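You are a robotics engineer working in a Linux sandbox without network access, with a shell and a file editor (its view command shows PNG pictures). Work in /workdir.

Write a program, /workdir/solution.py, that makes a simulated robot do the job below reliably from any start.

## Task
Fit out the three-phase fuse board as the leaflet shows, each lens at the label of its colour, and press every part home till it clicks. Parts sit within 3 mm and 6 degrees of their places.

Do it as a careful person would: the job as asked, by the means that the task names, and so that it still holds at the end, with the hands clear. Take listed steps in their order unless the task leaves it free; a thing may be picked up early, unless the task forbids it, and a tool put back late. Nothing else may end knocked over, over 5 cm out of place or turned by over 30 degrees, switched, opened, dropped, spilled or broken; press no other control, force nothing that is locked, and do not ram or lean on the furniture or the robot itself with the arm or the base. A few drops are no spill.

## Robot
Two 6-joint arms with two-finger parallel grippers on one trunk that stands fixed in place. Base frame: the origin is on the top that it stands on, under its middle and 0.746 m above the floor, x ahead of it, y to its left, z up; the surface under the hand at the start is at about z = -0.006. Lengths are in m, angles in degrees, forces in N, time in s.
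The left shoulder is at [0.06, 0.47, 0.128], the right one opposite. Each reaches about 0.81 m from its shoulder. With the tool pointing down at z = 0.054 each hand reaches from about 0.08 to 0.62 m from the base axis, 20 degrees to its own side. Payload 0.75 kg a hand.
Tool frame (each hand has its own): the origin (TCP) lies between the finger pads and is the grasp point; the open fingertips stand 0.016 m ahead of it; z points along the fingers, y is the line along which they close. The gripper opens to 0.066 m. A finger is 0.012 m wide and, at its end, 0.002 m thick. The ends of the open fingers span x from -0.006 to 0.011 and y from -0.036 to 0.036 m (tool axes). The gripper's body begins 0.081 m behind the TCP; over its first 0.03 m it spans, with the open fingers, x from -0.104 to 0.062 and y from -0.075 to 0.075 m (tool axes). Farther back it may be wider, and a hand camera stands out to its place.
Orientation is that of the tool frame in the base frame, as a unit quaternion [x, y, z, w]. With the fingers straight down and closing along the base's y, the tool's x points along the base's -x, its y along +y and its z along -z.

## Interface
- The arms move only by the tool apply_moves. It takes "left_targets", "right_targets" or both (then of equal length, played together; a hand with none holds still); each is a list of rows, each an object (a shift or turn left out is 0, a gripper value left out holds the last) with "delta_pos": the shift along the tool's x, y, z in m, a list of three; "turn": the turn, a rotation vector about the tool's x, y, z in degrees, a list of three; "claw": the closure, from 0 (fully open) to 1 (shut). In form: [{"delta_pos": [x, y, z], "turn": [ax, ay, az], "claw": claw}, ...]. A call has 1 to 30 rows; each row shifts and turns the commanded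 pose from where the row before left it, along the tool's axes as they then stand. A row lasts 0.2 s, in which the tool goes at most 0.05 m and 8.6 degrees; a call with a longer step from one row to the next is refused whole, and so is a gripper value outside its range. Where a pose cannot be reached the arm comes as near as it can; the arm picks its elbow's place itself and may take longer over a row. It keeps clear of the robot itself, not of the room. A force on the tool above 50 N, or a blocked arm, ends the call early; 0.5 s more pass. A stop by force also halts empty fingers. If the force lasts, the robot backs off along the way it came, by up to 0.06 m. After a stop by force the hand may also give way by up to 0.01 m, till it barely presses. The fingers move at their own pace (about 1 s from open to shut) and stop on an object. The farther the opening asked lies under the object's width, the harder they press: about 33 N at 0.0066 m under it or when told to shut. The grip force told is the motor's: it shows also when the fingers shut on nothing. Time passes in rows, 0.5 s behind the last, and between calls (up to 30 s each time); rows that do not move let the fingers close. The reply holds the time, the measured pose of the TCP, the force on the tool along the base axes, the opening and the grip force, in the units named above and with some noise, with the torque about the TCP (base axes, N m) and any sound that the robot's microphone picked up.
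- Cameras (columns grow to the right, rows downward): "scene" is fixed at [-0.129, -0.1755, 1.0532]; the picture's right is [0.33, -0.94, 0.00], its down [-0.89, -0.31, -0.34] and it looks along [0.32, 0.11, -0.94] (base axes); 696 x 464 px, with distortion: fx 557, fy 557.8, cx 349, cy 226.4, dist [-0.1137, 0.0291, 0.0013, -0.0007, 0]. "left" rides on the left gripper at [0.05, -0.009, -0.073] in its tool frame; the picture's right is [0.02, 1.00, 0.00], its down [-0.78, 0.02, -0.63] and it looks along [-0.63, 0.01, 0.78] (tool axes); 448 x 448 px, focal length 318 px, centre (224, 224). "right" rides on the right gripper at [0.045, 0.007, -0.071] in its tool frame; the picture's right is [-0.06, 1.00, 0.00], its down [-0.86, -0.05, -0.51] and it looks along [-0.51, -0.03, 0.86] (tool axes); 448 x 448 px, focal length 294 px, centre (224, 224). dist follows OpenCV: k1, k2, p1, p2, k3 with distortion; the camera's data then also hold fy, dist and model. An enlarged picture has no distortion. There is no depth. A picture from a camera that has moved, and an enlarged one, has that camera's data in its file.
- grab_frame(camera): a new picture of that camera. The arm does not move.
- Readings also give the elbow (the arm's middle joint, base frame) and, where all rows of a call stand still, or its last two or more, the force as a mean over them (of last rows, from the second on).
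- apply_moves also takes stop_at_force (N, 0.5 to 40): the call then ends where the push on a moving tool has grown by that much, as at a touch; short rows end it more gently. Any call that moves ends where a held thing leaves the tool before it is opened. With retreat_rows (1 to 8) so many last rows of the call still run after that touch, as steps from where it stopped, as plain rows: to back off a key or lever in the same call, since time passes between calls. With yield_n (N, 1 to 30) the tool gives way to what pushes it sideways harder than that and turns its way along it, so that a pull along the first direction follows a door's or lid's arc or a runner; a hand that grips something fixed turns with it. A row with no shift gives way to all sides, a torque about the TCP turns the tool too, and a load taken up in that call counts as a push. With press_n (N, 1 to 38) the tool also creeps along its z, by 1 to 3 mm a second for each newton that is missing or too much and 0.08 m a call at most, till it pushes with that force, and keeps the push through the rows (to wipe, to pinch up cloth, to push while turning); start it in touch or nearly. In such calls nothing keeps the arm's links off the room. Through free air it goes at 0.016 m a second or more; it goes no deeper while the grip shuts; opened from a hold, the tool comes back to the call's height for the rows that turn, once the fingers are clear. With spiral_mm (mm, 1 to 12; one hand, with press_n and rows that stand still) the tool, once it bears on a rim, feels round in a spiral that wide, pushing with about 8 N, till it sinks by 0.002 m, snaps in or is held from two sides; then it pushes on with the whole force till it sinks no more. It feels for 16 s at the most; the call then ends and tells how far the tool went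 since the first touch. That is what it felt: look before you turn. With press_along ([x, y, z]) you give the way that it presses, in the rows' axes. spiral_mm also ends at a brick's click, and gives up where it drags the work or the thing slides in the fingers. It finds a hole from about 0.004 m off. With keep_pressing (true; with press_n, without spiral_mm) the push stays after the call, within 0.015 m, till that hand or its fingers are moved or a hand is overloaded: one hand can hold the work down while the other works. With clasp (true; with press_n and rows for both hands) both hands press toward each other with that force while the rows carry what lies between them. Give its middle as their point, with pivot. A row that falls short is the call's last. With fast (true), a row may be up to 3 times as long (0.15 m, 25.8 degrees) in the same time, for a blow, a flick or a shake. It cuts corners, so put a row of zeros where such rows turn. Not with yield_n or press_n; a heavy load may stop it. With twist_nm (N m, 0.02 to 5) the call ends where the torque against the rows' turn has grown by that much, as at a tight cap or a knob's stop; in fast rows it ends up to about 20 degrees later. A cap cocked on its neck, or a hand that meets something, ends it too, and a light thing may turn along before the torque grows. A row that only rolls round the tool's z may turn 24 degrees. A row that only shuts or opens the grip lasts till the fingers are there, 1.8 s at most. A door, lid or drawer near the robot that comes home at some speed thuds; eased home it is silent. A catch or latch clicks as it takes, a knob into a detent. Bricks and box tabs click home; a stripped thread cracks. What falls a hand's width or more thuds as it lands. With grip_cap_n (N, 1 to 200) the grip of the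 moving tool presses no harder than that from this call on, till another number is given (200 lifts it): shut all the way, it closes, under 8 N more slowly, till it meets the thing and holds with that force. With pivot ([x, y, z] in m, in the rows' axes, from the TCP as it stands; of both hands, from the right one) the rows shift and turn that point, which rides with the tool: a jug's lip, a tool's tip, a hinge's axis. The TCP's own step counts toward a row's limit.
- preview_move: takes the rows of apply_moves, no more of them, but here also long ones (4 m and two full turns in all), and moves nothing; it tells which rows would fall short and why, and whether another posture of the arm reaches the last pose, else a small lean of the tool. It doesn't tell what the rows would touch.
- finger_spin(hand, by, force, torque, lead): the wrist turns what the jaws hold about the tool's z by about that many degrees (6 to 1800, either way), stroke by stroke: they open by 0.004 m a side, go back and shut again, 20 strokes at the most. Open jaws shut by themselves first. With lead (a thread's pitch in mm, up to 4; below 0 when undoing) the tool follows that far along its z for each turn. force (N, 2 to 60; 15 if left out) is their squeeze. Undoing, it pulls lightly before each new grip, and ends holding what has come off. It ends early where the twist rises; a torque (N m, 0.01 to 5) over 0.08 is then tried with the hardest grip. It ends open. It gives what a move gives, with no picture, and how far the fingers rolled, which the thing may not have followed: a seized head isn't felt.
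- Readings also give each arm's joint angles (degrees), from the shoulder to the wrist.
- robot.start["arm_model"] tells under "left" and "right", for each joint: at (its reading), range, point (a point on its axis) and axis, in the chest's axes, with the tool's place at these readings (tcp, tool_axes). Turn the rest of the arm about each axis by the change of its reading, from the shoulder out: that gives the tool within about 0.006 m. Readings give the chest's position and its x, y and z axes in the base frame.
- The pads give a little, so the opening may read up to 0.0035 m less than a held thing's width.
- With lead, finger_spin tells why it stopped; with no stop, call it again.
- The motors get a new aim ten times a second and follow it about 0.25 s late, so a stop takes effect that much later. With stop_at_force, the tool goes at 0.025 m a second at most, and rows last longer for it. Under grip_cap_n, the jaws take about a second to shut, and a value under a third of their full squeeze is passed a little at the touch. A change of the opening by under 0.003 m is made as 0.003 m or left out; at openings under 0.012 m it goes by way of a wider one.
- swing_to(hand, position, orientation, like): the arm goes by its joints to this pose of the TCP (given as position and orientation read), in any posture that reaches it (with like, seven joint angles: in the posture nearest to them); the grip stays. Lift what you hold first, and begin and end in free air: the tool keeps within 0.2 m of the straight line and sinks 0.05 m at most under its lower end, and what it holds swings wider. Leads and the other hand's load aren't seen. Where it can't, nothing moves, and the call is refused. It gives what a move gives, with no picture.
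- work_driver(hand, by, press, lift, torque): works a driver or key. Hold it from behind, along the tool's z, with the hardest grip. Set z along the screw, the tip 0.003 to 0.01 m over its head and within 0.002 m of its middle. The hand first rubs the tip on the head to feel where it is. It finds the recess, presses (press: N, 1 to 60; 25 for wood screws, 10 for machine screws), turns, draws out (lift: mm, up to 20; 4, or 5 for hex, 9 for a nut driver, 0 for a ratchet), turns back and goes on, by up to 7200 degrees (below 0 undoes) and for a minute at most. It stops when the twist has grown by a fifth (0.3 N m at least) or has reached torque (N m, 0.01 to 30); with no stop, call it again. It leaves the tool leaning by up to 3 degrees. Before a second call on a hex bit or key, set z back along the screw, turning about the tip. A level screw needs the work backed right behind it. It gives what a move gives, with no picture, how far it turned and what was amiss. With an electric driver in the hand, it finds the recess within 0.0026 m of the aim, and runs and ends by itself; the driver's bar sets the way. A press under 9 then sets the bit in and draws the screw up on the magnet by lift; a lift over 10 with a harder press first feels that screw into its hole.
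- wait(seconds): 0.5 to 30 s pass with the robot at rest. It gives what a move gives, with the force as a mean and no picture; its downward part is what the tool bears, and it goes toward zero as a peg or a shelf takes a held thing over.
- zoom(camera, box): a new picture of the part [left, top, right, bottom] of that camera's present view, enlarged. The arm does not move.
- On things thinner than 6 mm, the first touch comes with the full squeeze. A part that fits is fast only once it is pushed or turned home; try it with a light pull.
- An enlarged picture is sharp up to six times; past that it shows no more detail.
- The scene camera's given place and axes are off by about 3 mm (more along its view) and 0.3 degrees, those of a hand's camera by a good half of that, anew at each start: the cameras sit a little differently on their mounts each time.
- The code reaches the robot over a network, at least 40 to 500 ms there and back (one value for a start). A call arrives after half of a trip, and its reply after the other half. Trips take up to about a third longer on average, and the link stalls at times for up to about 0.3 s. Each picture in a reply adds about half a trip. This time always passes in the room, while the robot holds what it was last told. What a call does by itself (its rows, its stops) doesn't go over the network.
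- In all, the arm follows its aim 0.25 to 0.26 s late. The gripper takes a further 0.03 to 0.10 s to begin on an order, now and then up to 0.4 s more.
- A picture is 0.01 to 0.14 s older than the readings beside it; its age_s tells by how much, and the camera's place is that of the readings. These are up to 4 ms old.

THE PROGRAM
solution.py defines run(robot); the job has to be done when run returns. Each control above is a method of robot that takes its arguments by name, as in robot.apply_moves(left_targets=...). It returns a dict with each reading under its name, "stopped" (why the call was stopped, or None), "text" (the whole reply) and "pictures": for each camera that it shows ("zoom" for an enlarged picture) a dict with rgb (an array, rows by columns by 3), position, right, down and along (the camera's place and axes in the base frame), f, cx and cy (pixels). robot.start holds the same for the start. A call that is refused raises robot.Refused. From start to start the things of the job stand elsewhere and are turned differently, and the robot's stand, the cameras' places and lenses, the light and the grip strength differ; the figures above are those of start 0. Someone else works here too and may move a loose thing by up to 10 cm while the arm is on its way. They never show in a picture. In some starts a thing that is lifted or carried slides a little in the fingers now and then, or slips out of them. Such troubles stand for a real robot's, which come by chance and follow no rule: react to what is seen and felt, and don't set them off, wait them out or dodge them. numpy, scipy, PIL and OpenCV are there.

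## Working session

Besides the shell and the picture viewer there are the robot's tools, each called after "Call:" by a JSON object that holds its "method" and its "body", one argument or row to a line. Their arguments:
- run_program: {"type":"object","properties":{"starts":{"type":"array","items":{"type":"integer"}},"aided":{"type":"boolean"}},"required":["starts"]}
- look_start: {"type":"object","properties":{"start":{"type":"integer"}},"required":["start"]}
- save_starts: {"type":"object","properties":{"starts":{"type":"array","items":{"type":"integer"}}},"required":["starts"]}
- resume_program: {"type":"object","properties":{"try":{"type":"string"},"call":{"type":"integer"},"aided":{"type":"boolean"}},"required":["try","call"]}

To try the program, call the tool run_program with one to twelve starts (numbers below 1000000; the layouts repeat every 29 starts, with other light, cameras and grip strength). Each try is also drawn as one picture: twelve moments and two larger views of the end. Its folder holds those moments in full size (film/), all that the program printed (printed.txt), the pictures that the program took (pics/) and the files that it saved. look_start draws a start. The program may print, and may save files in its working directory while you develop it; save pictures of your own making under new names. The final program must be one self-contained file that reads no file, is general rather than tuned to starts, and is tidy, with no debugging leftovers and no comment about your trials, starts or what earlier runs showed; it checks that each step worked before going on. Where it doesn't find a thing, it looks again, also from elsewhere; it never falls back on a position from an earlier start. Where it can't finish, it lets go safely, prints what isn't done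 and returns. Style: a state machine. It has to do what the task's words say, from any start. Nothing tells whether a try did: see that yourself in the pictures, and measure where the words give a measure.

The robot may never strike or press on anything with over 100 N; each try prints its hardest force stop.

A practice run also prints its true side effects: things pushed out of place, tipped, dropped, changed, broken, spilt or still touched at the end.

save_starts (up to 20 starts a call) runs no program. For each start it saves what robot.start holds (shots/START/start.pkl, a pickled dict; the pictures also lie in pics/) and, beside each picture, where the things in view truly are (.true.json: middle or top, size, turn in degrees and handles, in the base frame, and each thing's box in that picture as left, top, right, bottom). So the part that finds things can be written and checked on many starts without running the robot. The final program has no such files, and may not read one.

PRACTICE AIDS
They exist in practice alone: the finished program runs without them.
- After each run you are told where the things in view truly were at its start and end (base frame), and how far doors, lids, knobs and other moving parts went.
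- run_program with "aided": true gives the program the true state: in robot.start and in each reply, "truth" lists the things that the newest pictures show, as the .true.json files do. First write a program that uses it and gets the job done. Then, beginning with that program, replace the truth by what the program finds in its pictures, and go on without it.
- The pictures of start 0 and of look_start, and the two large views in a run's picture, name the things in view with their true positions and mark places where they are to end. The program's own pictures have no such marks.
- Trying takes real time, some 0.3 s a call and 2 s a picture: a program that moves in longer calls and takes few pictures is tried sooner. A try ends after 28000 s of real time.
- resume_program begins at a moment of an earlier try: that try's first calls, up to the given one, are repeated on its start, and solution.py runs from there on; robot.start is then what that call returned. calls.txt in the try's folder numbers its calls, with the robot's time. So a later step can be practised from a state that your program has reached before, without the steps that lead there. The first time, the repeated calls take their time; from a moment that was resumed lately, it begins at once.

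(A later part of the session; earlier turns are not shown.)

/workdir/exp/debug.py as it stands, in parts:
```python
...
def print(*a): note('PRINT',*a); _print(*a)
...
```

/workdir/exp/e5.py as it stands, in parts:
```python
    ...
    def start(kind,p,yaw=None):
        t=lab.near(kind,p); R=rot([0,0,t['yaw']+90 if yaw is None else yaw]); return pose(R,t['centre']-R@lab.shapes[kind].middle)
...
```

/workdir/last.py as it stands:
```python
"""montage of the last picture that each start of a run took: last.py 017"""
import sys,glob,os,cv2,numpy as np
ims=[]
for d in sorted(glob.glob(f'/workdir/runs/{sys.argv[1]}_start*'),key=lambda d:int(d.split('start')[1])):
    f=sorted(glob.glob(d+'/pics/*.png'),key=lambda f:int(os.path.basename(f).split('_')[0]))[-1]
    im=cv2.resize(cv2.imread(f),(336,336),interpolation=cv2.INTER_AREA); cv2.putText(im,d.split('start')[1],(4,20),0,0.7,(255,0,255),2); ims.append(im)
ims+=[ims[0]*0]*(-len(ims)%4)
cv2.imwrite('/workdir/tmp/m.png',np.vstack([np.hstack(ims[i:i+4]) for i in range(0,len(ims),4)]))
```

Call:
{"method": "run_program", "body": {
  "starts": [129,130,131,132,133,134,135,136,137,138,139,140]
}}

```text
start 129: the program ran to its end; ended at 1020 s after 727 calls; force stops 0; side effects: none; picture: runs/034_start129/film.png
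truly, at the start (base frame, m): porcelain fuse base middle [0.469, 0.328, 0.014], turned -106.0 degrees; porcelain fuse base middle [0.198, 0.305, 0.015], turned 92.0 degrees; porcelain fuse base middle [0.417, 0.214, 0.022], turned 34.0 degrees; panel lamp body middle [0.462, -0.188, 0.026], turned -175.0 degrees; panel lamp body middle [0.365, -0.377, 0.026], turned 3.0 degrees; panel lamp body middle [0.235, -0.223, 0.026], turned -36.0 degrees; porcelain fuse carrier middle [0.2, 0.247, 0.019], turned 53.0 degrees; porcelain fuse carrier middle [0.352, 0.39, 0.012], turned 3.0 degrees; porcelain fuse carrier middle [0.302, 0.206, 0.019], turned 22.0 degrees; lamp lens middle [0.282, -0.186, 0.017], turned -3.0 degrees; lamp lens middle [0.222, -0.345, 0.017], turned -64.0 degrees; lamp lens middle [0.274, -0.261, 0.017], turned 62.0 degrees; three-phase fuse board middle [0.333, -0.008, 0.026], turned -89.0 degrees; fuse board kit board middle [0.333, -0.008, 0.011], turned -89.0 degrees; fuse board leaflet middle [0.589, -0.004, 0.136], turned -89.0 degrees; yellow link plug middle [0.251, 0.524, -0.003], turned 69.0 degrees
truly, at the end (base frame, m): porcelain fuse base middle [0.306, -0.009, 0.055], turned -89.0 degrees; porcelain fuse base middle [0.307, -0.079, 0.055], turned -89.0 degrees; porcelain fuse base middle [0.304, 0.062, 0.055], turned 90.0 degrees; panel lamp body middle [0.385, -0.078, 0.046], turned -179.0 degrees; panel lamp body middle [0.384, -0.008, 0.046], turned -56.0 degrees; panel lamp body middle [0.383, 0.063, 0.046], turned -32.0 degrees; porcelain fuse carrier middle [0.306, -0.079, 0.077], turned -89.0 degrees; porcelain fuse carrier middle [0.304, 0.062, 0.078], turned 90.0 degrees; porcelain fuse carrier middle [0.305, -0.009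, 0.077], turned -89.0 degrees; lamp lens middle [0.383, 0.063, 0.069], turned -35.0 degrees; lamp lens middle [0.384, -0.008, 0.069], turned -155.0 degrees; lamp lens middle [0.385, -0.078, 0.069], turned -86.0 degrees; yellow link plug middle [0.252, -0.508, -0.003], turned 51.0 degrees; yellow link plug middle [0.251, 0.524, -0.003], turned 69.0 degrees; yellow link plug middle [0.216, -0.575, -0.003], turned 82.0 degrees; yellow link plug middle [0.212, 0.556, -0.003], turned 99.0 degrees
insert: the fuse base does not enter its seat
insert: the fuse base does not enter its seat
All twelve parts have clicked home.

start 130: the program ran to its end; ended at 1124 s after 606 calls; force stops 0; side effects: none; picture: runs/034_start130/film.png
truly, at the start (base frame, m): porcelain fuse base middle [0.285, 0.344, 0.012], turned -100.0 degrees; porcelain fuse base middle [0.553, 0.23, 0.015], turned 0.0 degrees; porcelain fuse base middle [0.415, 0.155, 0.027], turned 129.0 degrees; panel lamp body middle [0.445, -0.292, 0.031], turned -74.0 degrees; panel lamp body middle [0.098, -0.177, 0.014], turned -98.0 degrees; panel lamp body middle [0.427, -0.408, 0.031], turned 67.0 degrees; porcelain fuse carrier middle [0.194, -0.06, 0.016], turned -105.0 degrees; porcelain fuse carrier middle [0.477, 0.341, 0.016], turned 44.0 degrees; porcelain fuse carrier middle [0.324, 0.087, 0.024], turned -111.0 degrees; lamp lens middle [0.247, -0.317, 0.021], turned 118.0 degrees; lamp lens middle [0.203, -0.346, 0.021], turned 154.0 degrees; lamp lens middle [0.303, -0.256, 0.021], turned 123.0 degrees; three-phase fuse board middle [0.356, -0.071, 0.031], turned -94.0 degrees; fuse board kit board middle [0.356, -0.071, 0.016], turned -94.0 degrees; fuse board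 leaflet middle [0.611, -0.056, 0.131], turned -96.0 degrees; yellow link lead middle [0.261, -0.574, 0.0]
truly, at the end (base frame, m): porcelain fuse base middle [0.328, -0.069, 0.06], turned 86.0 degrees; porcelain fuse base middle [0.322, -0.14, 0.06], turned -94.0 degrees; porcelain fuse base middle [0.333, 0.003, 0.06], turned 86.0 degrees; panel lamp body middle [0.408, -0.074, 0.051], turned -48.0 degrees; panel lamp body middle [0.413, -0.003, 0.051], turned 31.0 degrees; panel lamp body middle [0.402, -0.146, 0.051], turned 63.0 degrees; porcelain fuse carrier middle [0.322, -0.14, 0.083], turned -94.0 degrees; porcelain fuse carrier middle [0.328, -0.069, 0.084], turned 86.0 degrees; porcelain fuse carrier middle [0.333, 0.003, 0.083], turned 86.0 degrees; lamp lens middle [0.413, -0.003, 0.074], turned -22.0 degrees; lamp lens middle [0.408, -0.074, 0.074], turned 150.0 degrees; lamp lens middle [0.402, -0.146, 0.074], turned 119.0 degrees; yellow link plug middle [0.27, 0.461, 0.001], turned 48.0 degrees; yellow link plug middle [0.255, 0.42, 0.001], turned 76.0 degrees; yellow link plug middle [0.186, -0.544, 0.001], turned 82.0 degrees; yellow link lead middle [0.331, 0.416, 0.001]
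insert: the lamp body does not enter its seat
All twelve parts have clicked home.

start 131: the program ran to its end; ended at 746 s after 498 calls; force stops 0; side effects: none; picture: runs/034_start131/film.png
truly, at the start (base frame, m): porcelain fuse base middle [0.539, 0.249, 0.012], turned 178.0 degrees; porcelain fuse base middle [0.436, 0.238, 0.024], turned 97.0 degrees; porcelain fuse base middle [0.421, 0.163, 0.024], turned 46.0 degrees; panel lamp body middle [0.339, -0.208, 0.028], turned -21.0 degrees; panel lamp body middle [0.285, -0.34, 0.028], turned 111.0 degrees; panel lamp body middle [0.215, -0.18, 0.028], turned 159.0 degrees; porcelain fuse carrier middle [0.352, 0.277, 0.021], turned 99.0 degrees; porcelain fuse carrier middle [0.226, 0.284, 0.016], turned -112.0 degrees; porcelain fuse carrier middle [0.313, 0.14, 0.021], turned 70.0 degrees; lamp lens middle [0.279, -0.184, 0.018], turned 2.0 degrees; lamp lens middle [0.245, -0.421, 0.006], turned 70.0 degrees; lamp lens middle [0.227, -0.279, 0.018], turned 142.0 degrees; three-phase fuse board middle [0.345, -0.023, 0.028], turned -97.0 degrees; fuse board kit board middle [0.345, -0.023, 0.013], turned -97.0 degrees; fuse board leaflet middle [0.605, -0.068, 0.131], turned -95.0 degrees
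truly, at the end (base frame, m): porcelain fuse base middle [0.309, -0.092, 0.057], turned -97.0 degrees; porcelain fuse base middle [0.317, -0.021, 0.057], turned -96.0 degrees; porcelain fuse base middle [0.325, 0.05, 0.057], turned 84.0 degrees; panel lamp body middle [0.404, 0.041, 0.048], turned 82.0 degrees; panel lamp body middle [0.388, -0.101, 0.048], turned 104.0 degrees; panel lamp body middle [0.396, -0.03, 0.048], turned 3.0 degrees; porcelain fuse carrier middle [0.309, -0.092, 0.08], turned 83.0 degrees; porcelain fuse carrier middle [0.317, -0.021, 0.08], turned 84.0 degrees; porcelain fuse carrier middle [0.325, 0.05, 0.08], turned -96.0 degrees; lamp lens middle [0.404, 0.041, 0.071], turned -96.0 degrees; lamp lens middle [0.396, -0.03, 0.071], turned 154.0 degrees; lamp lens middle [0.388, -0.101, 0.071], turned 136.0 degrees; yellow link plug middle [0.228, -0.532, -0.001], turned 47.0 degrees; yellow link plug middle [0.198, -0.58, -0.001], turned 65.0 degrees; yellow link lead middle [0.284, -0.582, -0.004]
All twelve parts have clicked home.

start 132: the program ran to its end; ended at 810 s after 454 calls; force stops 0; side effects: none; picture: runs/034_start132/film.png
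truly, at the start (base frame, m): porcelain fuse base middle [0.508, 0.098, 0.013], turned -39.0 degrees; porcelain fuse base middle [0.182, 0.076, 0.01], turned -130.0 degrees; porcelain fuse base middle [0.399, -0.008, 0.022], turned -76.0 degrees; panel lamp body middle [0.297, -0.308, 0.028], turned -176.0 degrees; panel lamp body middle [0.086, -0.294, 0.012], turned -126.0 degrees; porcelain fuse carrier middle [0.375, 0.213, 0.016], turned 120.0 degrees; porcelain fuse carrier middle [0.466, 0.222, 0.01], turned 84.0 degrees; porcelain fuse carrier middle [0.283, 0.025, 0.027], turned 168.0 degrees; lamp lens middle [0.258, -0.368, 0.019], turned -79.0 degrees; lamp lens middle [0.212, -0.528, 0.008], turned -131.0 degrees; lamp lens middle [0.232, -0.436, 0.019], turned 119.0 degrees; three-phase fuse board middle [0.324, -0.158, 0.028], turned -95.0 degrees; fuse board kit board middle [0.324, -0.158, 0.014], turned -95.0 degrees; fuse board leaflet middle [0.561, -0.23, 0.119], turned -94.0 degrees; yellow link lead middle [0.346, 0.386, -0.002]
truly, at the end (base frame, m): porcelain fuse base middle [0.303, -0.09, 0.055], turned -94.0 degrees; porcelain fuse base middle [0.293, -0.222, 0.055], turned 85.0 degrees; porcelain fuse base middle [0.298, -0.156, 0.055], turned -95.0 degrees; panel lamp body middle [0.377, -0.096, 0.047], turned -180.0 degrees; panel lamp body middle [0.372, -0.162, 0.047], turned 116.0 degrees; panel lamp body middle [0.366, -0.228, 0.047], turned 57.0 degrees; porcelain fuse carrier middle [0.298, -0.156, 0.076], turned -95.0 degrees; porcelain fuse carrier middle [0.293, -0.222, 0.077], turned 85.0 degrees; porcelain fuse carrier middle [0.304, -0.09, 0.076], turned 86.0 degrees; lamp lens middle [0.377, -0.096, 0.068], turned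 -82.0 degrees; lamp lens middle [0.372, -0.162, 0.068], turned -89.0 degrees; lamp lens middle [0.366, -0.228, 0.068], turned 114.0 degrees; yellow link plug middle [0.261, 0.434, 0.001], turned 67.0 degrees; yellow link lead middle [0.346, 0.386, -0.002]; yellow link plug middle [0.288, 0.326, 0.001], turned 110.0 degrees; yellow link lead middle [0.216, -0.655, -0.002]
All twelve parts have clicked home.

start 133: the program ran to its end; ended at 773 s after 496 calls; force stops 0; side effects: none; picture: runs/034_start133/film.png
truly, at the start (base frame, m): porcelain fuse base middle [0.281, 0.42, 0.016], turned -168.0 degrees; porcelain fuse base middle [0.193, 0.386, 0.022], turned 135.0 degrees; porcelain fuse base middle [0.412, 0.272, 0.023], turned 37.0 degrees; panel lamp body middle [0.472, -0.162, 0.028], turned -66.0 degrees; panel lamp body middle [0.334, -0.291, 0.028], turned 116.0 degrees; panel lamp body middle [0.466, -0.26, 0.028], turned 95.0 degrees; porcelain fuse carrier middle [0.137, 0.288, 0.013], turned 158.0 degrees; porcelain fuse carrier middle [0.337, 0.284, 0.025], turned 42.0 degrees; porcelain fuse carrier middle [0.272, 0.222, 0.027], turned 108.0 degrees; lamp lens middle [0.267, -0.235, 0.018], turned -153.0 degrees; lamp lens middle [0.26, -0.317, 0.018], turned 10.0 degrees; lamp lens middle [0.318, -0.157, 0.018], turned 134.0 degrees; three-phase fuse board middle [0.34, 0.044, 0.028], turned -84.0 degrees; fuse board kit board middle [0.34, 0.044, 0.013], turned -84.0 degrees; fuse board leaflet middle [0.589, 0.137, 0.13], turned -84.0 degrees; yellow link lead middle [0.318, -0.402, -0.004]
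truly, at the end (base frame, m): porcelain fuse base middle [0.311, 0.041, 0.057], turned 96.0 degrees; porcelain fuse base middle [0.304, 0.112, 0.057], turned 96.0 degrees; porcelain fuse base middle [0.319, -0.03, 0.057], turned 97.0 degrees; panel lamp body middle [0.383, 0.121, 0.048], turned -59.0 degrees; panel lamp body middle [0.398, -0.022, 0.048], turned -118.0 degrees; panel lamp body middle [0.391, 0.049, 0.048], turned -5.0 degrees; porcelain fuse carrier middle [0.319, -0.03, 0.081], turned -83.0 degrees; porcelain fuse carrier middle [0.304, 0.112, 0.08], turned -84.0 degrees; porcelain fuse carrier middle [0.312, 0.041, 0.08], turned 96.0 degrees; lamp lens middle [0.383, 0.121, 0.071], turned -147.0 degrees; lamp lens middle [0.391, 0.049, 0.071], turned 45.0 degrees; lamp lens middle [0.398, -0.022, 0.071], turned 20.0 degrees; yellow link plug middle [0.232, -0.464, -0.001], turned 127.0 degrees; yellow link plug middle [0.339, -0.466, -0.001], turned 161.0 degrees; yellow link plug middle [0.222, 0.552, -0.001], turned 102.0 degrees; yellow link lead middle [0.318, -0.402, -0.004]
All twelve parts have clicked home.

start 134: the program ran to its end; ended at 773 s after 606 calls; force stops 0; side effects: none; picture: runs/034_start134/film.png
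truly, at the start (base frame, m): porcelain fuse base middle [0.396, 0.332, 0.02], turned -90.0 degrees; porcelain fuse base middle [0.496, 0.326, 0.012], turned 71.0 degrees; porcelain fuse base middle [0.433, 0.18, 0.017], turned 115.0 degrees; panel lamp body middle [0.445, -0.196, 0.024], turned -69.0 degrees; panel lamp body middle [0.217, -0.106, 0.024], turned 149.0 degrees; panel lamp body middle [0.326, -0.335, 0.024], turned -55.0 degrees; porcelain fuse carrier middle [0.176, 0.262, 0.005], turned 132.0 degrees; porcelain fuse carrier middle [0.356, 0.419, 0.005], turned 51.0 degrees; porcelain fuse carrier middle [0.346, 0.189, 0.017], turned -138.0 degrees; lamp lens middle [0.202, -0.285, 0.009], turned -143.0 degrees; lamp lens middle [0.206, -0.36, 0.009], turned -56.0 degrees; lamp lens middle [0.297, -0.164, 0.014], turned 81.0 degrees; three-phase fuse board middle [0.345, 0.009, 0.024], turned -90.0 degrees; fuse board kit board middle [0.345, 0.009, 0.009], turned -90.0 degrees; fuse board leaflet middle [0.613, 0.016, 0.127], turned -91.0 degrees; yellow link lead middle [0.302, 0.543, -0.001]
truly, at the end (base frame, m): porcelain fuse base middle [0.317, 0.008, 0.053], turned -89.0 degrees; porcelain fuse base middle [0.317, -0.063, 0.053], turned 91.0 degrees; porcelain fuse base middle [0.316, 0.078, 0.053], turned -89.0 degrees; panel lamp body middle [0.395, 0.008, 0.044], turned 2.0 degrees; panel lamp body middle [0.394, 0.078, 0.044], turned 75.0 degrees; panel lamp body middle [0.395, -0.062, 0.044], turned -56.0 degrees; porcelain fuse carrier middle [0.316, 0.078, 0.075], turned -89.0 degrees; porcelain fuse carrier middle [0.317, 0.008, 0.075], turned 91.0 degrees; porcelain fuse carrier middle [0.317, -0.063, 0.076], turned -89.0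 degrees; lamp lens middle [0.394, 0.078, 0.066], turned 69.0 degrees; lamp lens middle [0.395, 0.008, 0.066], turned -177.0 degrees; lamp lens middle [0.395, -0.062, 0.066], turned 95.0 degrees; yellow link plug middle [0.212, -0.503, -0.005], turned 84.0 degrees; yellow link plug middle [0.258, 0.545, -0.005], turned 133.0 degrees; yellow link lead middle [0.302, 0.543, -0.001]; yellow link lead middle [0.312, -0.523, -0.008]
insert: the lens does not enter its seat
All twelve parts have clicked home.

start 135: the program ran to its end; ended at 686 s after 511 calls; force stops 0; side effects: none; picture: runs/034_start135/film.png
truly, at the start (base frame, m): porcelain fuse base middle [0.502, 0.249, 0.012], turned -158.0 degrees; porcelain fuse base middle [0.312, 0.364, 0.018], turned -173.0 degrees; porcelain fuse base middle [0.422, 0.159, 0.026], turned 98.0 degrees; panel lamp body middle [0.352, -0.219, 0.032], turned -8.0 degrees; panel lamp body middle [0.406, -0.32, 0.03], turned 25.0 degrees; panel lamp body middle [0.394, -0.372, 0.03], turned -59.0 degrees; porcelain fuse carrier middle [0.395, 0.379, 0.012], turned 78.0 degrees; porcelain fuse carrier middle [0.116, -0.039, 0.011], turned -166.0 degrees; porcelain fuse carrier middle [0.311, 0.151, 0.023], turned -45.0 degrees; lamp lens middle [0.248, -0.314, 0.02], turned 36.0 degrees; lamp lens middle [0.192, -0.27, 0.02], turned 149.0 degrees; lamp lens middle [0.26, -0.269, 0.02], turned -134.0 degrees; three-phase fuse board middle [0.311, -0.028, 0.03], turned -94.0 degrees; fuse board kit board middle [0.311, -0.028, 0.015], turned -94.0 degrees; fuse board leaflet middle [0.566, -0.039, 0.13], turned -97.0 degrees
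truly, at the end (base frame, m): porcelain fuse base middle [0.279, -0.096, 0.058], turned -93.0 degrees; porcelain fuse base middle [0.288, 0.043, 0.058], turned 86.0 degrees; porcelain fuse base middle [0.284, -0.026, 0.058], turned -94.0 degrees; panel lamp body middle [0.365, 0.038, 0.05], turned 79.0 degrees; panel lamp body middle [0.361, -0.031, 0.05], turned 22.0 degrees; panel lamp body middle [0.356, -0.101, 0.05], turned 147.0 degrees; porcelain fuse carrier middle [0.288, 0.043, 0.081], turned -94.0 degrees; porcelain fuse carrier middle [0.279, -0.096, 0.081], turned -93.0 degrees; porcelain fuse carrier middle [0.284, -0.027, 0.081], turned 86.0 degrees; lamp lens middle [0.365, 0.038, 0.072], turned 123.0 degrees; lamp lens middle [0.361, -0.031, 0.072], turned 147.0 degrees; lamp lens middle [0.356, -0.101, 0.072], turned -138.0 degrees; yellow link lead middle [0.288, 0.511, -0.001]; yellow link plug middle [0.191, -0.516, 0.002], turned 107.0 degrees; yellow link lead middle [0.262, -0.538, -0.001]; yellow link plug middle [0.206, 0.552, 0.002], turned 73.0 degrees
All twelve parts have clicked home.

start 136: the program ran to its end; ended at 909 s after 613 calls; force stops 0; side effects: none; picture: runs/034_start136/film.png
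truly, at the start (base frame, m): porcelain fuse base middle [0.339, 0.274, 0.017], turned 43.0 degrees; porcelain fuse base middle [0.525, 0.206, 0.013], turned -180.0 degrees; porcelain fuse base middle [0.448, 0.055, 0.022], turned 106.0 degrees; panel lamp body middle [0.305, -0.327, 0.029], turned -98.0 degrees; panel lamp body middle [0.427, -0.501, 0.017], turned -117.0 degrees; panel lamp body middle [0.183, -0.275, 0.017], turned 87.0 degrees; porcelain fuse carrier middle [0.241, 0.297, 0.01], turned 117.0 degrees; porcelain fuse carrier middle [0.175, 0.14, 0.015], turned -133.0 degrees; porcelain fuse carrier middle [0.292, 0.081, 0.028], turned 21.0 degrees; lamp lens middle [0.231, -0.388, 0.019], turned 159.0 degrees; lamp lens middle [0.315, -0.255, 0.019], turned 173.0 degrees; three-phase fuse board middle [0.341, -0.108, 0.028], turned -93.0 degrees; fuse board kit board middle [0.341, -0.108, 0.014], turned -93.0 degrees; fuse board leaflet middle [0.598, -0.132, 0.125], turned -90.0 degrees
truly, at the end (base frame, m): porcelain fuse base middle [0.318, -0.037, 0.057], turned -92.0 degrees; porcelain fuse base middle [0.312, -0.175, 0.057], turned -92.0 degrees; porcelain fuse base middle [0.315, -0.106, 0.057], turned 87.0 degrees; panel lamp body middle [0.395, -0.041, 0.048], turned -101.0 degrees; panel lamp body middle [0.389, -0.179, 0.048], turned -179.0 degrees; panel lamp body middle [0.392, -0.11, 0.048], turned 85.0 degrees; porcelain fuse carrier middle [0.315, -0.106, 0.079], turned 87.0 degrees; porcelain fuse carrier middle [0.312, -0.175, 0.079], turned 88.0 degrees; porcelain fuse carrier middle [0.318, -0.037, 0.079], turned -92.0 degrees; lamp lens middle [0.395, -0.041, 0.07], turned -173.0 degrees; lamp lens middle [0.392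, -0.11, 0.07], turned 17.0 degrees; lamp lens middle [0.389, -0.179, 0.07], turned -114.0 degrees; yellow link plug middle [0.279, 0.44, 0.001], turned 124.0 degrees; yellow link plug middle [0.293, 0.396, 0.001], turned 143.0 degrees; yellow link lead middle [0.353, 0.452, -0.002]; yellow link plug middle [0.197, -0.589, 0.001], turned 51.0 degrees
insert: the fuse base does not enter its seat
grasp: the right arm was stopped
All twelve parts have clicked home.

start 137: the program ran to its end; ended at 699 s after 511 calls; force stops 0; side effects: none; picture: runs/034_start137/film.png
truly, at the start (base frame, m): porcelain fuse base middle [0.418, 0.382, 0.022], turned -74.0 degrees; porcelain fuse base middle [0.262, 0.33, 0.022], turned 158.0 degrees; porcelain fuse base middle [0.42, 0.271, 0.024], turned 165.0 degrees; panel lamp body middle [0.314, -0.135, 0.028], turned -171.0 degrees; panel lamp body middle [0.378, -0.313, 0.029], turned -132.0 degrees; panel lamp body middle [0.087, -0.077, 0.011], turned 115.0 degrees; porcelain fuse carrier middle [0.316, 0.427, 0.01], turned 70.0 degrees; porcelain fuse carrier middle [0.489, 0.407, 0.016], turned 141.0 degrees; porcelain fuse carrier middle [0.319, 0.226, 0.027], turned -28.0 degrees; lamp lens middle [0.259, -0.113, 0.018], turned -76.0 degrees; lamp lens middle [0.196, -0.364, 0.008], turned 129.0 degrees; lamp lens middle [0.185, -0.26, 0.018], turned 133.0 degrees; three-phase fuse board middle [0.341, 0.038, 0.027], turned -98.0 degrees; fuse board kit board middle [0.341, 0.038, 0.013], turned -98.0 degrees; yellow link plug middle [0.267, 0.561, 0.0], turned 88.0 degrees; yellow link lead middle [0.347, 0.607, -0.003]
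truly, at the end (base frame, m): porcelain fuse base middle [0.315, 0.042, 0.056], turned -98.0 degrees; porcelain fuse base middle [0.306, -0.026, 0.056], turned -98.0 degrees; porcelain fuse base middle [0.324, 0.109, 0.056], turned 82.0 degrees; panel lamp body middle [0.381, -0.036, 0.047], turned -179.0 degrees; panel lamp body middle [0.39, 0.031, 0.047], turned -34.0 degrees; panel lamp body middle [0.399, 0.099, 0.047], turned -70.0 degrees; porcelain fuse carrier middle [0.306, -0.026, 0.077], turned 82.0 degrees; porcelain fuse carrier middle [0.315, 0.042, 0.077], turned 82.0 degrees; porcelain fuse carrier middle [0.325, 0.109, 0.078], turned -98.0 degrees; lamp lens middle [0.399, 0.099, 0.069], turned -53.0 degrees; lamp lens middle [0.39, 0.031, 0.069], turned -179.0 degrees; lamp lens middle [0.381, -0.036, 0.069], turned -84.0 degrees; yellow link lead middle [0.254, -0.459, -0.002]; yellow link plug middle [0.204, -0.525, 0.0], turned 107.0 degrees; yellow link plug middle [0.267, 0.561, 0.0], turned 88.0 degrees; yellow link plug middle [0.172, -0.415, 0.0], turned 58.0 degrees
align: the left arm was stopped on its way
All twelve parts have clicked home.

start 138: the program ran to its end; ended at 672 s after 488 calls; force stops 0; side effects: none; picture: runs/034_start138/film.png
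truly, at the start (base frame, m): porcelain fuse base middle [0.499, 0.264, 0.012], turned -176.0 degrees; porcelain fuse base middle [0.346, 0.315, 0.023], turned -12.0 degrees; porcelain fuse base middle [0.336, 0.143, 0.023], turned -2.0 degrees; panel lamp body middle [0.411, -0.239, 0.03], turned -119.0 degrees; panel lamp body middle [0.279, -0.42, 0.019], turned 141.0 degrees; panel lamp body middle [0.437, -0.332, 0.03], turned 129.0 degrees; porcelain fuse carrier middle [0.173, 0.267, 0.016], turned 92.0 degrees; porcelain fuse carrier middle [0.184, 0.308, 0.018], turned 107.0 degrees; porcelain fuse carrier middle [0.273, 0.167, 0.029], turned -23.0 degrees; lamp lens middle [0.165, -0.295, 0.014], turned 155.0 degrees; lamp lens middle [0.304, -0.245, 0.021], turned -161.0 degrees; lamp lens middle [0.203, -0.375, 0.021], turned -149.0 degrees; three-phase fuse board middle [0.324, -0.026, 0.03], turned -92.0 degrees; fuse board kit board middle [0.324, -0.026, 0.015], turned -92.0 degrees; fuse board leaflet middle [0.579, -0.026, 0.137], turned -94.0 degrees; yellow link plug middle [0.225, 0.419, 0.001], turned 86.0 degrees
truly, at the end (base frame, m): porcelain fuse base middle [0.293, -0.095, 0.059], turned -92.0 degrees; porcelain fuse base middle [0.296, -0.024, 0.059], turned -92.0 degrees; porcelain fuse base middle [0.299, 0.046, 0.059], turned 87.0 degrees; panel lamp body middle [0.378, 0.043, 0.05], turned -2.0 degrees; panel lamp body middle [0.372, -0.098, 0.05], turned 138.0 degrees; panel lamp body middle [0.375, -0.028, 0.05], turned -159.0 degrees; porcelain fuse carrier middle [0.296, -0.024, 0.082], turned -92.0 degrees; porcelain fuse carrier middle [0.294, -0.095, 0.082], turned -92.0 degrees; porcelain fuse carrier middle [0.3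, 0.046, 0.082], turned 87.0 degrees; lamp lens middle [0.378, 0.043, 0.073], turned 2.0 degrees; lamp lens middle [0.375, -0.028, 0.073], turned -163.0 degrees; lamp lens middle [0.372, -0.098, 0.073], turned -167.0 degrees; yellow link plug middle [0.229, 0.522, 0.001], turned 35.0 degrees; yellow link lead middle [0.266, -0.546, -0.001]; yellow link plug middle [0.234, -0.573, 0.001], turned 67.0 degrees; yellow link plug middle [0.163, -0.539, 0.002], turned 106.0 degrees
All twelve parts have clicked home.

start 139: the program ran to its end; ended at 832 s after 612 calls; force stops 1, the hardest at 50 N; side effects: none; picture: runs/034_start139/film.png
truly, at the start (base frame, m): porcelain fuse base middle [0.468, 0.273, 0.02], turned 122.0 degrees; porcelain fuse base middle [0.377, 0.365, 0.02], turned 41.0 degrees; porcelain fuse base middle [0.378, 0.206, 0.028], turned -66.0 degrees; panel lamp body middle [0.42, -0.184, 0.034], turned -73.0 degrees; panel lamp body middle [0.477, -0.324, 0.032], turned -8.0 degrees; panel lamp body middle [0.209, -0.133, 0.021], turned -167.0 degrees; porcelain fuse carrier middle [0.18, 0.232, 0.021], turned 159.0 degrees; porcelain fuse carrier middle [0.276, 0.161, 0.031], turned -5.0 degrees; lamp lens middle [0.343, -0.262, 0.023], turned -19.0 degrees; lamp lens middle [0.27, -0.31, 0.023], turned 74.0 degrees; lamp lens middle [0.358, -0.171, 0.023], turned 79.0 degrees; three-phase fuse board middle [0.351, -0.02, 0.032], turned -85.0 degrees; fuse board kit board middle [0.351, -0.02, 0.017], turned -85.0 degrees; fuse board leaflet middle [0.611, -0.033, 0.124], turned -88.0 degrees; yellow link plug middle [0.212, 0.497, 0.004], turned 131.0 degrees
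truly, at the end (base frame, m): porcelain fuse base middle [0.323, -0.024, 0.06], turned 96.0 degrees; porcelain fuse base middle [0.33, -0.093, 0.06], turned 95.0 degrees; porcelain fuse base middle [0.317, 0.045, 0.06], turned -85.0 degrees; panel lamp body middle [0.394, 0.053, 0.052], turned -137.0 degrees; panel lamp body middle [0.4, -0.017, 0.052], turned -15.0 degrees; panel lamp body middle [0.407, -0.086, 0.052], turned -164.0 degrees; porcelain fuse carrier middle [0.33, -0.093, 0.083], turned 95.0 degrees; porcelain fuse carrier middle [0.323, -0.024, 0.083], turned -84.0 degrees; porcelain fuse carrier middle [0.317, 0.045, 0.083], turned -85.0 degrees; lamp lens middle [0.394, 0.053, 0.074], turned -73.0 degrees; lamp lens middle [0.4, -0.017, 0.074], turned 8.0 degrees; lamp lens middle [0.407, -0.086, 0.074], turned 15.0 degrees; yellow link plug middle [0.212, 0.497, 0.004], turned 131.0 degrees; yellow link plug middle [0.303, -0.506, 0.004], turned 66.0 degrees; yellow link lead middle [0.261, 0.549, 0.001]; yellow link plug middle [0.169, 0.56, 0.004], turned 88.0 degrees
grasp: the left arm was stopped
All twelve parts have clicked home.

start 140: the program ran to its end; ended at 654 s after 476 calls; force stops 0; side effects: none; picture: runs/034_start140/film.png
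truly, at the start (base frame, m): porcelain fuse base middle [0.507, 0.31, 0.015], turned -127.0 degrees; porcelain fuse base middle [0.328, 0.361, 0.015], turned -3.0 degrees; porcelain fuse base middle [0.383, 0.222, 0.023], turned 105.0 degrees; panel lamp body middle [0.336, -0.264, 0.027], turned -151.0 degrees; panel lamp body middle [0.407, -0.279, 0.028], turned 18.0 degrees; panel lamp body middle [0.179, -0.185, 0.016], turned -110.0 degrees; porcelain fuse carrier middle [0.214, 0.297, 0.009], turned -82.0 degrees; porcelain fuse carrier middle [0.182, -0.05, 0.015], turned -106.0 degrees; porcelain fuse carrier middle [0.305, 0.174, 0.026], turned 2.0 degrees; lamp lens middle [0.261, -0.237, 0.017], turned 180.0 degrees; lamp lens middle [0.275, -0.171, 0.017], turned -144.0 degrees; lamp lens middle [0.22, -0.326, 0.017], turned 110.0 degrees; three-phase fuse board middle [0.346, -0.018, 0.027], turned -95.0 degrees; fuse board kit board middle [0.346, -0.018, 0.012], turned -95.0 degrees; fuse board leaflet middle [0.591, -0.099, 0.125], turned -97.0 degrees; yellow link plug middle [0.245, 0.506, -0.001], turned 101.0 degrees
truly, at the end (base frame, m): porcelain fuse base middle [0.325, 0.053, 0.055], turned 85.0 degrees; porcelain fuse base middle [0.312, -0.086, 0.055], turned -95.0 degrees; porcelain fuse base middle [0.318, -0.016, 0.055], turned 85.0 degrees; panel lamp body middle [0.389, -0.093, 0.047], turned 52.0 degrees; panel lamp body middle [0.402, 0.046, 0.047], turned 42.0 degrees; panel lamp body middle [0.395, -0.023, 0.047], turned -115.0 degrees; porcelain fuse carrier middle [0.312, -0.086, 0.078], turned -95.0 degrees; porcelain fuse carrier middle [0.318, -0.016, 0.078], turned 85.0 degrees; porcelain fuse carrier middle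 [0.325, 0.053, 0.078], turned -95.0 degrees; lamp lens middle [0.402, 0.046, 0.069], turned 100.0 degrees; lamp lens middle [0.395, -0.023, 0.069], turned 90.0 degrees; lamp lens middle [0.389, -0.093, 0.069], turned -46.0 degrees; yellow link plug middle [0.245, 0.506, -0.001], turned 101.0 degrees; yellow link plug middle [0.213, -0.517, -0.001], turned 59.0 degrees; yellow link lead middle [0.337, 0.527, -0.004]; yellow link plug middle [0.287, 0.586, -0.001], turned 66.0 degrees
All twelve parts have clicked home.
```

```bash
cd /workdir && python3 last.py 034 && for s in 139 136 137; do echo "== $s"; grep -n swing runs/034_start$s/calls.txt | tr '\n' ';'; echo; done; awk '/    def grasp\(self\)/,/    def route/' solution.py | head -70; grep -n "def move" -A14 solution.py
```

```text
== 139
1:1 1.8 s swing_to;3:3 3.8 s swing_to;129:129 215.1 s swing_to;241:241 356.1 s swing_to;
== 136
1:1 2.8 s swing_to;3:3 5.0 s swing_to;197:197 314.1 s swing_to;532:532 798.0 s swing_to;
== 137
1:1 1.4 s swing_to;3:3 3.9 s swing_to;172:172 249.0 s swing_to;
    def grasp(self):
        """Takes the part and lifts it."""
        arm = self.arm
        if not self.close_on(arm, shift(-self.sunk * Z) @ self.part.T @ self.hold, self.width):
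            arm.failures.append(arm.T)
            self.let_go(arm, max(self.width, arm.opening))
            self.bench.forget(self.part)
            return self.search
        self.holding, self.planned_hold, self.looks, self.tries = True, self.hold, 0, 0
        self.move(arm, shift(STANDOFF * Z) @ arm.T, rest=1)
        return self.route

    def route(self):
1499:    def move(self, arm, T, **options):
1500-        """Goes straight to a pose of the tool."""
1501-        self.attempt = arm, T
1502-        if not arm.line(T, **options):
1503-            raise Mishap(f"the {arm.side} arm was stopped")
1504-
1505-    def feel_to(self, arm, T):
1506-        """Goes to a pose of the tool in short steps; if it meets something, it eases off and returns False."""
1507-        way = (T - arm.T)[:3, 3]
1508-        steps = int(norm(way) / 0.008) + 1
1509-        for step, each in enumerate(between(arm.T, T, np.arange(1, steps + 1) / steps), 1):
1510-            self.move(arm, each, pace=0.004)
1511-            short = norm((each - arm.T)[:3, 3])
1512-            early_touch = step < steps and short > 0.003 and arm.force @ unit(way) < -13
1513-            if early_touch or short > 0.006 or norm(arm.force) > 27:
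```

View /workdir/tmp/m.png

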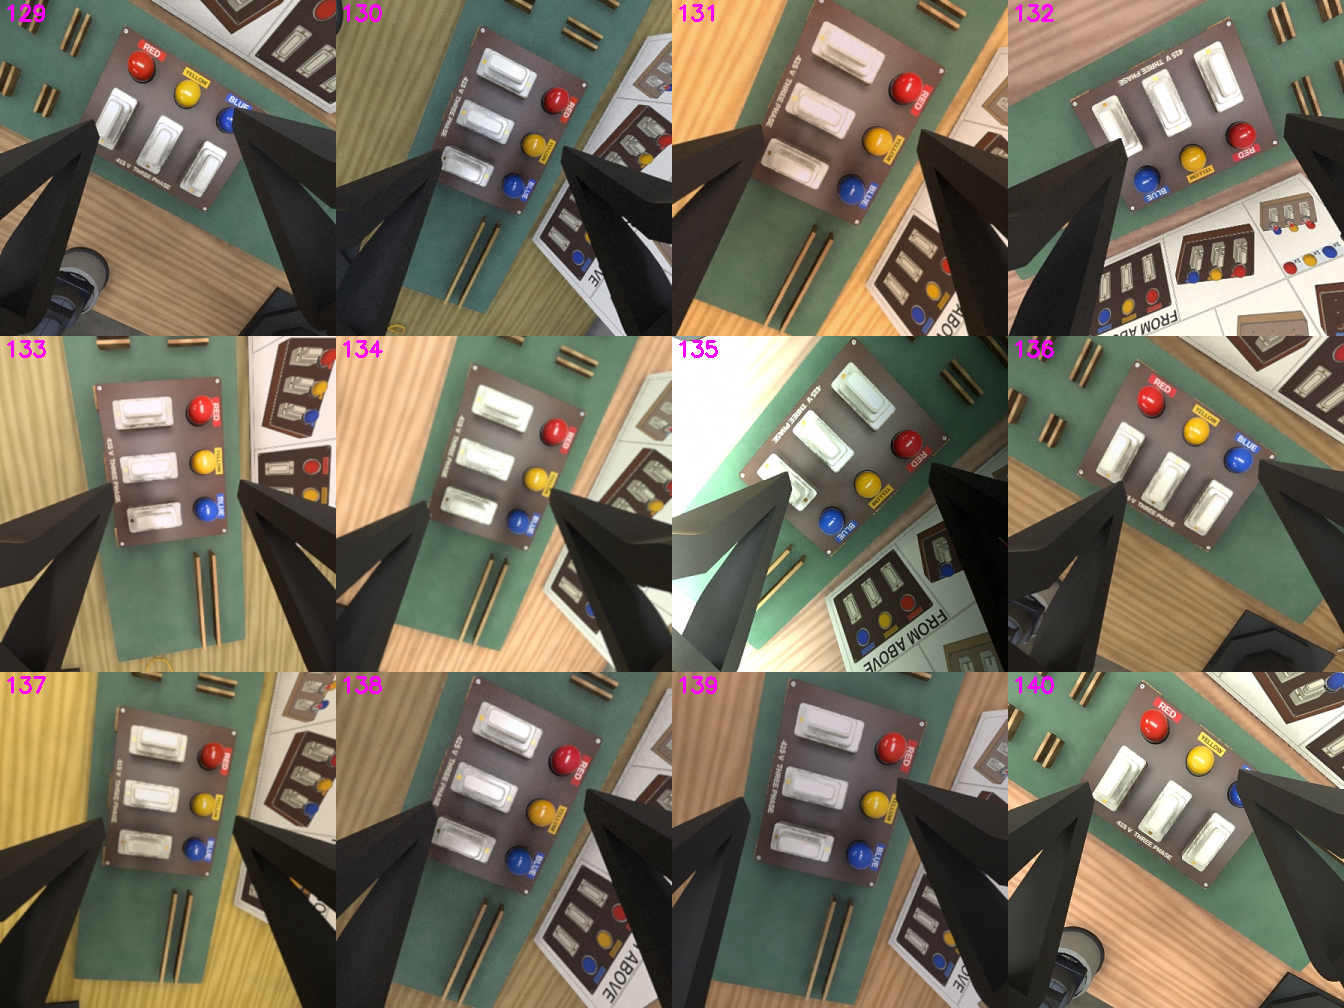

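```bash
cd /workdir && p(){ sed -n "$2,$3p" runs/034_start$1/calls.txt | awk '{printf "%s:%s:%s ", $1,$2,substr($4,1,2)} END{print "\n"}'; }; p 139 110 140; p 139 222 250; p 136 180 205; p 136 515 545; p 137 158 180; grep -n "def close_on" -A18 solution.py; cat > solution.py <<'E'
def run(robot):
    print("STOPPED:", robot.start.get("stopped"))
    print("\n".join(l for l in robot.start["text"].splitlines() if not any(k in l for k in ("chest","elbow","torque","orientation"))))
    for c in ("left", "right"):
        robot.grab_frame(camera=c)
E
```

```text
110:187.3:ap 111:188.0:ap 112:189.0:ap 113:191.1:ap 114:192.8:ap 115:192.9:gr 116:197.4:ap 117:200.4:ap 118:200.5:gr 119:201.8:ap 120:202.9:ap 121:204.1:ap 122:205.3:ap 123:206.5:ap 124:207.8:ap 125:209.9:ap 126:211.5:ap 127:212.9:ap 128:214.3:ap 129:215.1:sw 130:219.7:ap 131:219.7:gr 132:221.0:ap 133:222.2:ap 134:223.4:ap 135:224.6:ap 136:225.8:ap 137:226.9:ap 138:228.7:ap 139:228.8:gr 140:231.5:ap 

222:335.6:ap 223:336.5:ap 224:337.3:ap 225:337.4:gr 226:338.8:ap 227:339.7:ap 228:340.4:ap 229:341.2:ap 230:342.0:ap 231:342.8:ap 232:343.6:ap 233:344.4:ap 234:345.1:ap 235:345.9:ap 236:347.1:ap 237:348.5:ap 238:350.3:ap 239:350.4:gr 240:355.2:ap 241:356.1:sw 242:359.9:ap 243:360.0:gr 244:361.9:ap 245:362.7:ap 246:363.5:ap 247:364.3:ap 248:365.0:ap 249:365.8:ap 250:366.6:ap 

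180:299.0:ap 181:299.9:ap 182:300.8:ap 183:301.7:ap 184:302.7:ap 185:303.7:ap 186:304.6:ap 187:304.8:gr 188:305.8:ap 189:306.8:ap 190:307.7:ap 191:308.6:ap 192:309.6:ap 193:310.5:ap 194:311.4:ap 195:311.6:gr 196:313.2:ap 197:314.1:sw 198:314.4:gr 199:318.9:ap 200:319.1:gr 201:320.6:ap 202:321.6:ap 203:322.5:ap 204:322.7:gr 205:323.8:ap 

515:771.9:ap 516:772.8:ap 517:773.9:ap 518:774.8:ap 519:775.7:ap 520:776.8:ap 521:778.4:ap 522:780.3:ap 523:780.5:gr 524:785.8:ap 525:786.0:gr 526:790.0:ap 527:790.2:gr 528:792.8:ap 529:794.1:ap 530:795.6:ap 531:797.1:ap 532:798.0:sw 533:802.7:ap 534:802.9:gr 535:805.7:ap 536:807.0:ap 537:808.3:ap 538:809.6:ap 539:810.9:ap 540:812.4:ap 541:814.4:ap 542:814.5:gr 543:817.5:ap 544:818.9:ap 545:820.6:ap 

158:229.3:ap 159:229.4:gr 160:231.9:ap 161:232.7:ap 162:233.8:ap 163:235.0:ap 164:236.2:ap 165:237.4:ap 166:239.2:ap 167:239.2:gr 168:244.3:ap 169:245.5:ap 170:246.9:ap 171:248.2:ap 172:249.0:sw 173:251.9:ap 174:251.9:gr 175:258.0:ap 176:258.1:gr 177:261.8:ap 178:261.8:gr 179:262.1:zo 180:263.4:zo 

1750:    def close_on(self, arm, T, width):
1751-        """Moves the open fingers round the part and shuts them; returns whether they hold it as planned."""
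1752-        self.move(arm, T @ shift(-0.032 * Z), opening=width + CLEARANCE, learn=True)
1753-        self.move(arm, T @ shift(-0.02 * Z), learn=True)
1754-        if not self.feel_to(arm, T):
1755-            return False
1756-        arm.send(opening=0, rest=2)
1757-        return -0.004 < arm.opening - width < 0.002
1758-
1759-    def grasp(self):
1760-        """Takes the part and lifts it."""
1761-        arm = self.arm
1762-        if not self.close_on(arm, shift(-self.sunk * Z) @ self.part.T @ self.hold, self.width):
1763-            arm.failures.append(arm.T)
1764-            self.let_go(arm, max(self.width, arm.opening))
1765-            self.bench.forget(self.part)
1766-            return self.search
1767-        self.holding, self.planned_hold, self.looks, self.tries = True, self.hold, 0, 0
1768-        self.move(arm, shift(STANDOFF * Z) @ arm.T, rest=1)
```

Call:
{"method": "resume_program", "body": {
  "try": "034_start139",
  "call": 125
}}

```text
start 139: the program ran to its end; ended at 210 s after 2 calls; force stops 0; side effects: none; picture: runs/035_start139/film.png
truly, at the start (base frame, m): porcelain fuse base middle [0.468, 0.273, 0.02], turned 122.0 degrees; porcelain fuse base middle [0.377, 0.365, 0.02], turned 41.0 degrees; porcelain fuse base middle [0.378, 0.206, 0.028], turned -66.0 degrees; panel lamp body middle [0.42, -0.184, 0.034], turned -73.0 degrees; panel lamp body middle [0.477, -0.324, 0.032], turned -8.0 degrees; panel lamp body middle [0.209, -0.133, 0.021], turned -167.0 degrees; porcelain fuse carrier middle [0.18, 0.232, 0.021], turned 159.0 degrees; porcelain fuse carrier middle [0.276, 0.161, 0.031], turned -5.0 degrees; lamp lens middle [0.343, -0.262, 0.023], turned -19.0 degrees; lamp lens middle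 [0.27, -0.31, 0.023], turned 74.0 degrees; lamp lens middle [0.358, -0.171, 0.023], turned 79.0 degrees; three-phase fuse board middle [0.351, -0.02, 0.032], turned -85.0 degrees; fuse board kit board middle [0.351, -0.02, 0.017], turned -85.0 degrees; fuse board leaflet middle [0.611, -0.033, 0.124], turned -88.0 degrees; yellow link plug middle [0.212, 0.497, 0.004], turned 131.0 degrees
truly, at the end (base frame, m): porcelain fuse base middle [0.466, 0.27, 0.021], turned 120.0 degrees; porcelain fuse base middle [0.331, -0.092, 0.06], turned 95.0 degrees; porcelain fuse base middle [0.378, 0.206, 0.028], turned -66.0 degrees; panel lamp body middle [0.42, -0.184, 0.034], turned -73.0 degrees; panel lamp body middle [0.477, -0.324, 0.032], turned -8.0 degrees; panel lamp body middle [0.209, -0.133, 0.021], turned -167.0 degrees; porcelain fuse carrier middle [0.18, 0.232, 0.021], turned 159.0 degrees; porcelain fuse carrier middle [0.276, 0.161, 0.031], turned -5.0 degrees; lamp lens middle [0.343, -0.262, 0.023], turned -19.0 degrees; lamp lens middle [0.27, -0.31, 0.023], turned 74.0 degrees; lamp lens middle [0.358, -0.171, 0.023], turned 79.0 degrees; yellow link plug middle [0.303, -0.506, 0.004], turned 66.0 degrees; yellow link plug middle [0.26, -0.616, 0.004], turned 65.0 degrees; yellow link lead middle [0.348, -0.587, 0.001]; three-phase fuse board middle [0.351, -0.02, 0.032], turned -85.0 degrees; fuse board kit board middle [0.351, -0.02, 0.017], turned -85.0 degrees
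STOPPED: stopped in row 6 (left hand): the held thing left the tool; the commanded pose is now the measured one
clock: 209.9
left_position: [0.4719, 0.2806, 0.0813]
left_force: [2.5, -0.3, 0.0]
left_opening: 0.0
left_gripper_force: 21.9
left_joint angles: [19.2, 18.1, 0.0, 95.5, 14.5, 59.4, 44.9]
right_position: [0.2489, -0.471, 0.2267]
right_force: [0.4, 0.4, 0.3]
right_opening: 0.0462
right_gripper_force: 0.1
right_joint angles: [-0.1, -32.4, 0.0, 119.9, -0.2, 92.6, -0.2]
left joints allow a turn about the tool's z of: [220.0, -130.0]
stopped in row 6 (left hand): the held thing left the tool; the commanded pose is now the measured one
```

Call:
{"method": "resume_program", "body": {
  "try": "034_start136",
  "call": 528
}}

```text
start 136: the program ran to its end; ended at 794 s after 2 calls; force stops 0; side effects: none; picture: runs/036_start136/film.png
truly, at the start (base frame, m): porcelain fuse base middle [0.339, 0.274, 0.017], turned 43.0 degrees; porcelain fuse base middle [0.525, 0.206, 0.013], turned -180.0 degrees; porcelain fuse base middle [0.448, 0.055, 0.022], turned 106.0 degrees; panel lamp body middle [0.305, -0.327, 0.029], turned -98.0 degrees; panel lamp body middle [0.427, -0.501, 0.017], turned -117.0 degrees; panel lamp body middle [0.183, -0.275, 0.017], turned 87.0 degrees; porcelain fuse carrier middle [0.241, 0.297, 0.01], turned 117.0 degrees; porcelain fuse carrier middle [0.175, 0.14, 0.015], turned -133.0 degrees; porcelain fuse carrier middle [0.292, 0.081, 0.028], turned 21.0 degrees; lamp lens middle [0.231, -0.388, 0.019], turned 159.0 degrees; lamp lens middle [0.315, -0.255, 0.019], turned 173.0 degrees; three-phase fuse board middle [0.341, -0.108, 0.028], turned -93.0 degrees; fuse board kit board middle [0.341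, -0.108, 0.014], turned -93.0 degrees; fuse board leaflet middle [0.598, -0.132, 0.125], turned -90.0 degrees
truly, at the end (base frame, m): porcelain fuse base middle [0.318, -0.037, 0.057], turned -92.0 degrees; porcelain fuse base middle [0.312, -0.175, 0.057], turned -92.0 degrees; porcelain fuse base middle [0.315, -0.106, 0.057], turned 87.0 degrees; panel lamp body middle [0.395, -0.041, 0.048], turned -101.0 degrees; panel lamp body middle [0.389, -0.179, 0.048], turned -179.0 degrees; panel lamp body middle [0.392, -0.11, 0.048], turned 85.0 degrees; porcelain fuse carrier middle [0.315, -0.106, 0.079], turned 87.0 degrees; porcelain fuse carrier middle [0.312, -0.175, 0.079], turned 88.0 degrees; porcelain fuse carrier middle [0.318, -0.037, 0.079], turned -92.0 degrees; lamp lens middle [0.395, -0.041, 0.07], turned -173.0 degrees; lamp lens middle [0.214, -0.487, 0.008], turned -26.0 degrees; lamp lens middle [0.315, -0.255, 0.019], turned 173.0 degrees; yellow link lead middle [0.253, -0.655, -0.002]; yellow link plug middle [0.279, 0.44, 0.001], turned 124.0 degrees; yellow link plug middle [0.293, 0.396, 0.001], turned 143.0 degrees; yellow link lead middle [0.353, 0.452, -0.002]
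STOPPED: None
clock: 792.8
left_position: [0.2512, 0.4715, 0.2284]
left_force: [-0.6, -1.2, -4.1]
left_opening: 0.0592
left_gripper_force: 0.0
left_joint angles: [-0.6, -32.0, 0.0, 119.3, 0.1, 92.7, -0.5]
right_position: [0.2177, -0.4906, 0.0666]
right_force: [3.6, -1.5, 2.1]
right_opening: 0.0426
right_gripper_force: 0.0
right_joint angles: [-4.5, -28.4, 0.0, 149.3, -2.6, 61.5, 53.9]
right hand out of reach, approached as far as the arm can: row 2 (row 2: the arm would meet the robot's body; short by 0.007 m and 0.0 degrees)
right joints allow a turn about the tool's z of: [120.0, -230.0]
```

Call:
{"method": "resume_program", "body": {
  "try": "034_start137",
  "call": 168
}}

```text
start 137: the program ran to its end; ended at 245 s after 2 calls; force stops 0; side effects: the hand isn't clear of fb lamp2; picture: runs/037_start137/film.png
truly, at the start (base frame, m): porcelain fuse base middle [0.418, 0.382, 0.022], turned -74.0 degrees; porcelain fuse base middle [0.262, 0.33, 0.022], turned 158.0 degrees; porcelain fuse base middle [0.42, 0.271, 0.024], turned 165.0 degrees; panel lamp body middle [0.314, -0.135, 0.028], turned -171.0 degrees; panel lamp body middle [0.378, -0.313, 0.029], turned -132.0 degrees; panel lamp body middle [0.087, -0.077, 0.011], turned 115.0 degrees; porcelain fuse carrier middle [0.316, 0.427, 0.01], turned 70.0 degrees; porcelain fuse carrier middle [0.489, 0.407, 0.016], turned 141.0 degrees; porcelain fuse carrier middle [0.319, 0.226, 0.027], turned -28.0 degrees; lamp lens middle [0.259, -0.113, 0.018], turned -76.0 degrees; lamp lens middle [0.196, -0.364, 0.008], turned 129.0 degrees; lamp lens middle [0.185, -0.26, 0.018], turned 133.0 degrees; three-phase fuse board middle [0.341, 0.038, 0.027], turned -98.0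 degrees; fuse board kit board middle [0.341, 0.038, 0.013], turned -98.0 degrees; yellow link plug middle [0.267, 0.561, 0.0], turned 88.0 degrees; yellow link lead middle [0.347, 0.607, -0.003]
truly, at the end (base frame, m): porcelain fuse base middle [0.315, 0.042, 0.056], turned -98.0 degrees; porcelain fuse base middle [0.306, -0.026, 0.056], turned -98.0 degrees; porcelain fuse base middle [0.324, 0.11, 0.056], turned 82.0 degrees; panel lamp body middle [0.314, -0.135, 0.028], turned -171.0 degrees; panel lamp body middle [0.378, -0.314, 0.029], turned -132.0 degrees; panel lamp body middle [0.391, 0.099, 0.06], turned -85.0 degrees; porcelain fuse carrier middle [0.316, 0.427, 0.01], turned 70.0 degrees; porcelain fuse carrier middle [0.489, 0.407, 0.016], turned 141.0 degrees; porcelain fuse carrier middle [0.319, 0.226, 0.027], turned -28.0 degrees; lamp lens middle [0.259, -0.113, 0.018], turned -76.0 degrees; lamp lens middle [0.196, -0.364, 0.008], turned 129.0 degrees; lamp lens middle [0.185, -0.26, 0.018], turned 133.0 degrees; three-phase fuse board middle [0.341, 0.038, 0.027], turned -98.0 degrees; fuse board kit board middle [0.341, 0.038, 0.013], turned -98.0 degrees; fuse board leaflet middle [0.599, 0.038, 0.13], turned -96.0 degrees; yellow link lead middle [0.254, -0.459, -0.002]
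STOPPED: stopped in row 17 (left hand): the held thing left the tool; the commanded pose is now the measured one
clock: 244.3
left_position: [0.4041, 0.1028, 0.1106]
left_force: [-2.4, 1.1, -0.5]
left_mean force: [-12.65, 10.39, -2.37]
left_opening: 0.0
left_gripper_force: 20.2
left_joint angles: [40.4, 43.1, 0.0, 48.9, 17.0, 102.1, 44.1]
right_position: [0.2484, -0.4716, 0.2274]
right_force: [0.1, -1.0, -0.3]
right_mean force: [3.66, 1.41, 2.72]
right_opening: 0.066
right_gripper_force: 0.1
right_joint angles: [-0.3, -32.6, 0.0, 119.8, -0.1, 92.7, -0.4]
left joints allow a turn about the tool's z of: [220.0, -130.0]
stopped in row 17 (left hand): the held thing left the tool; the commanded pose is now the measured one
```

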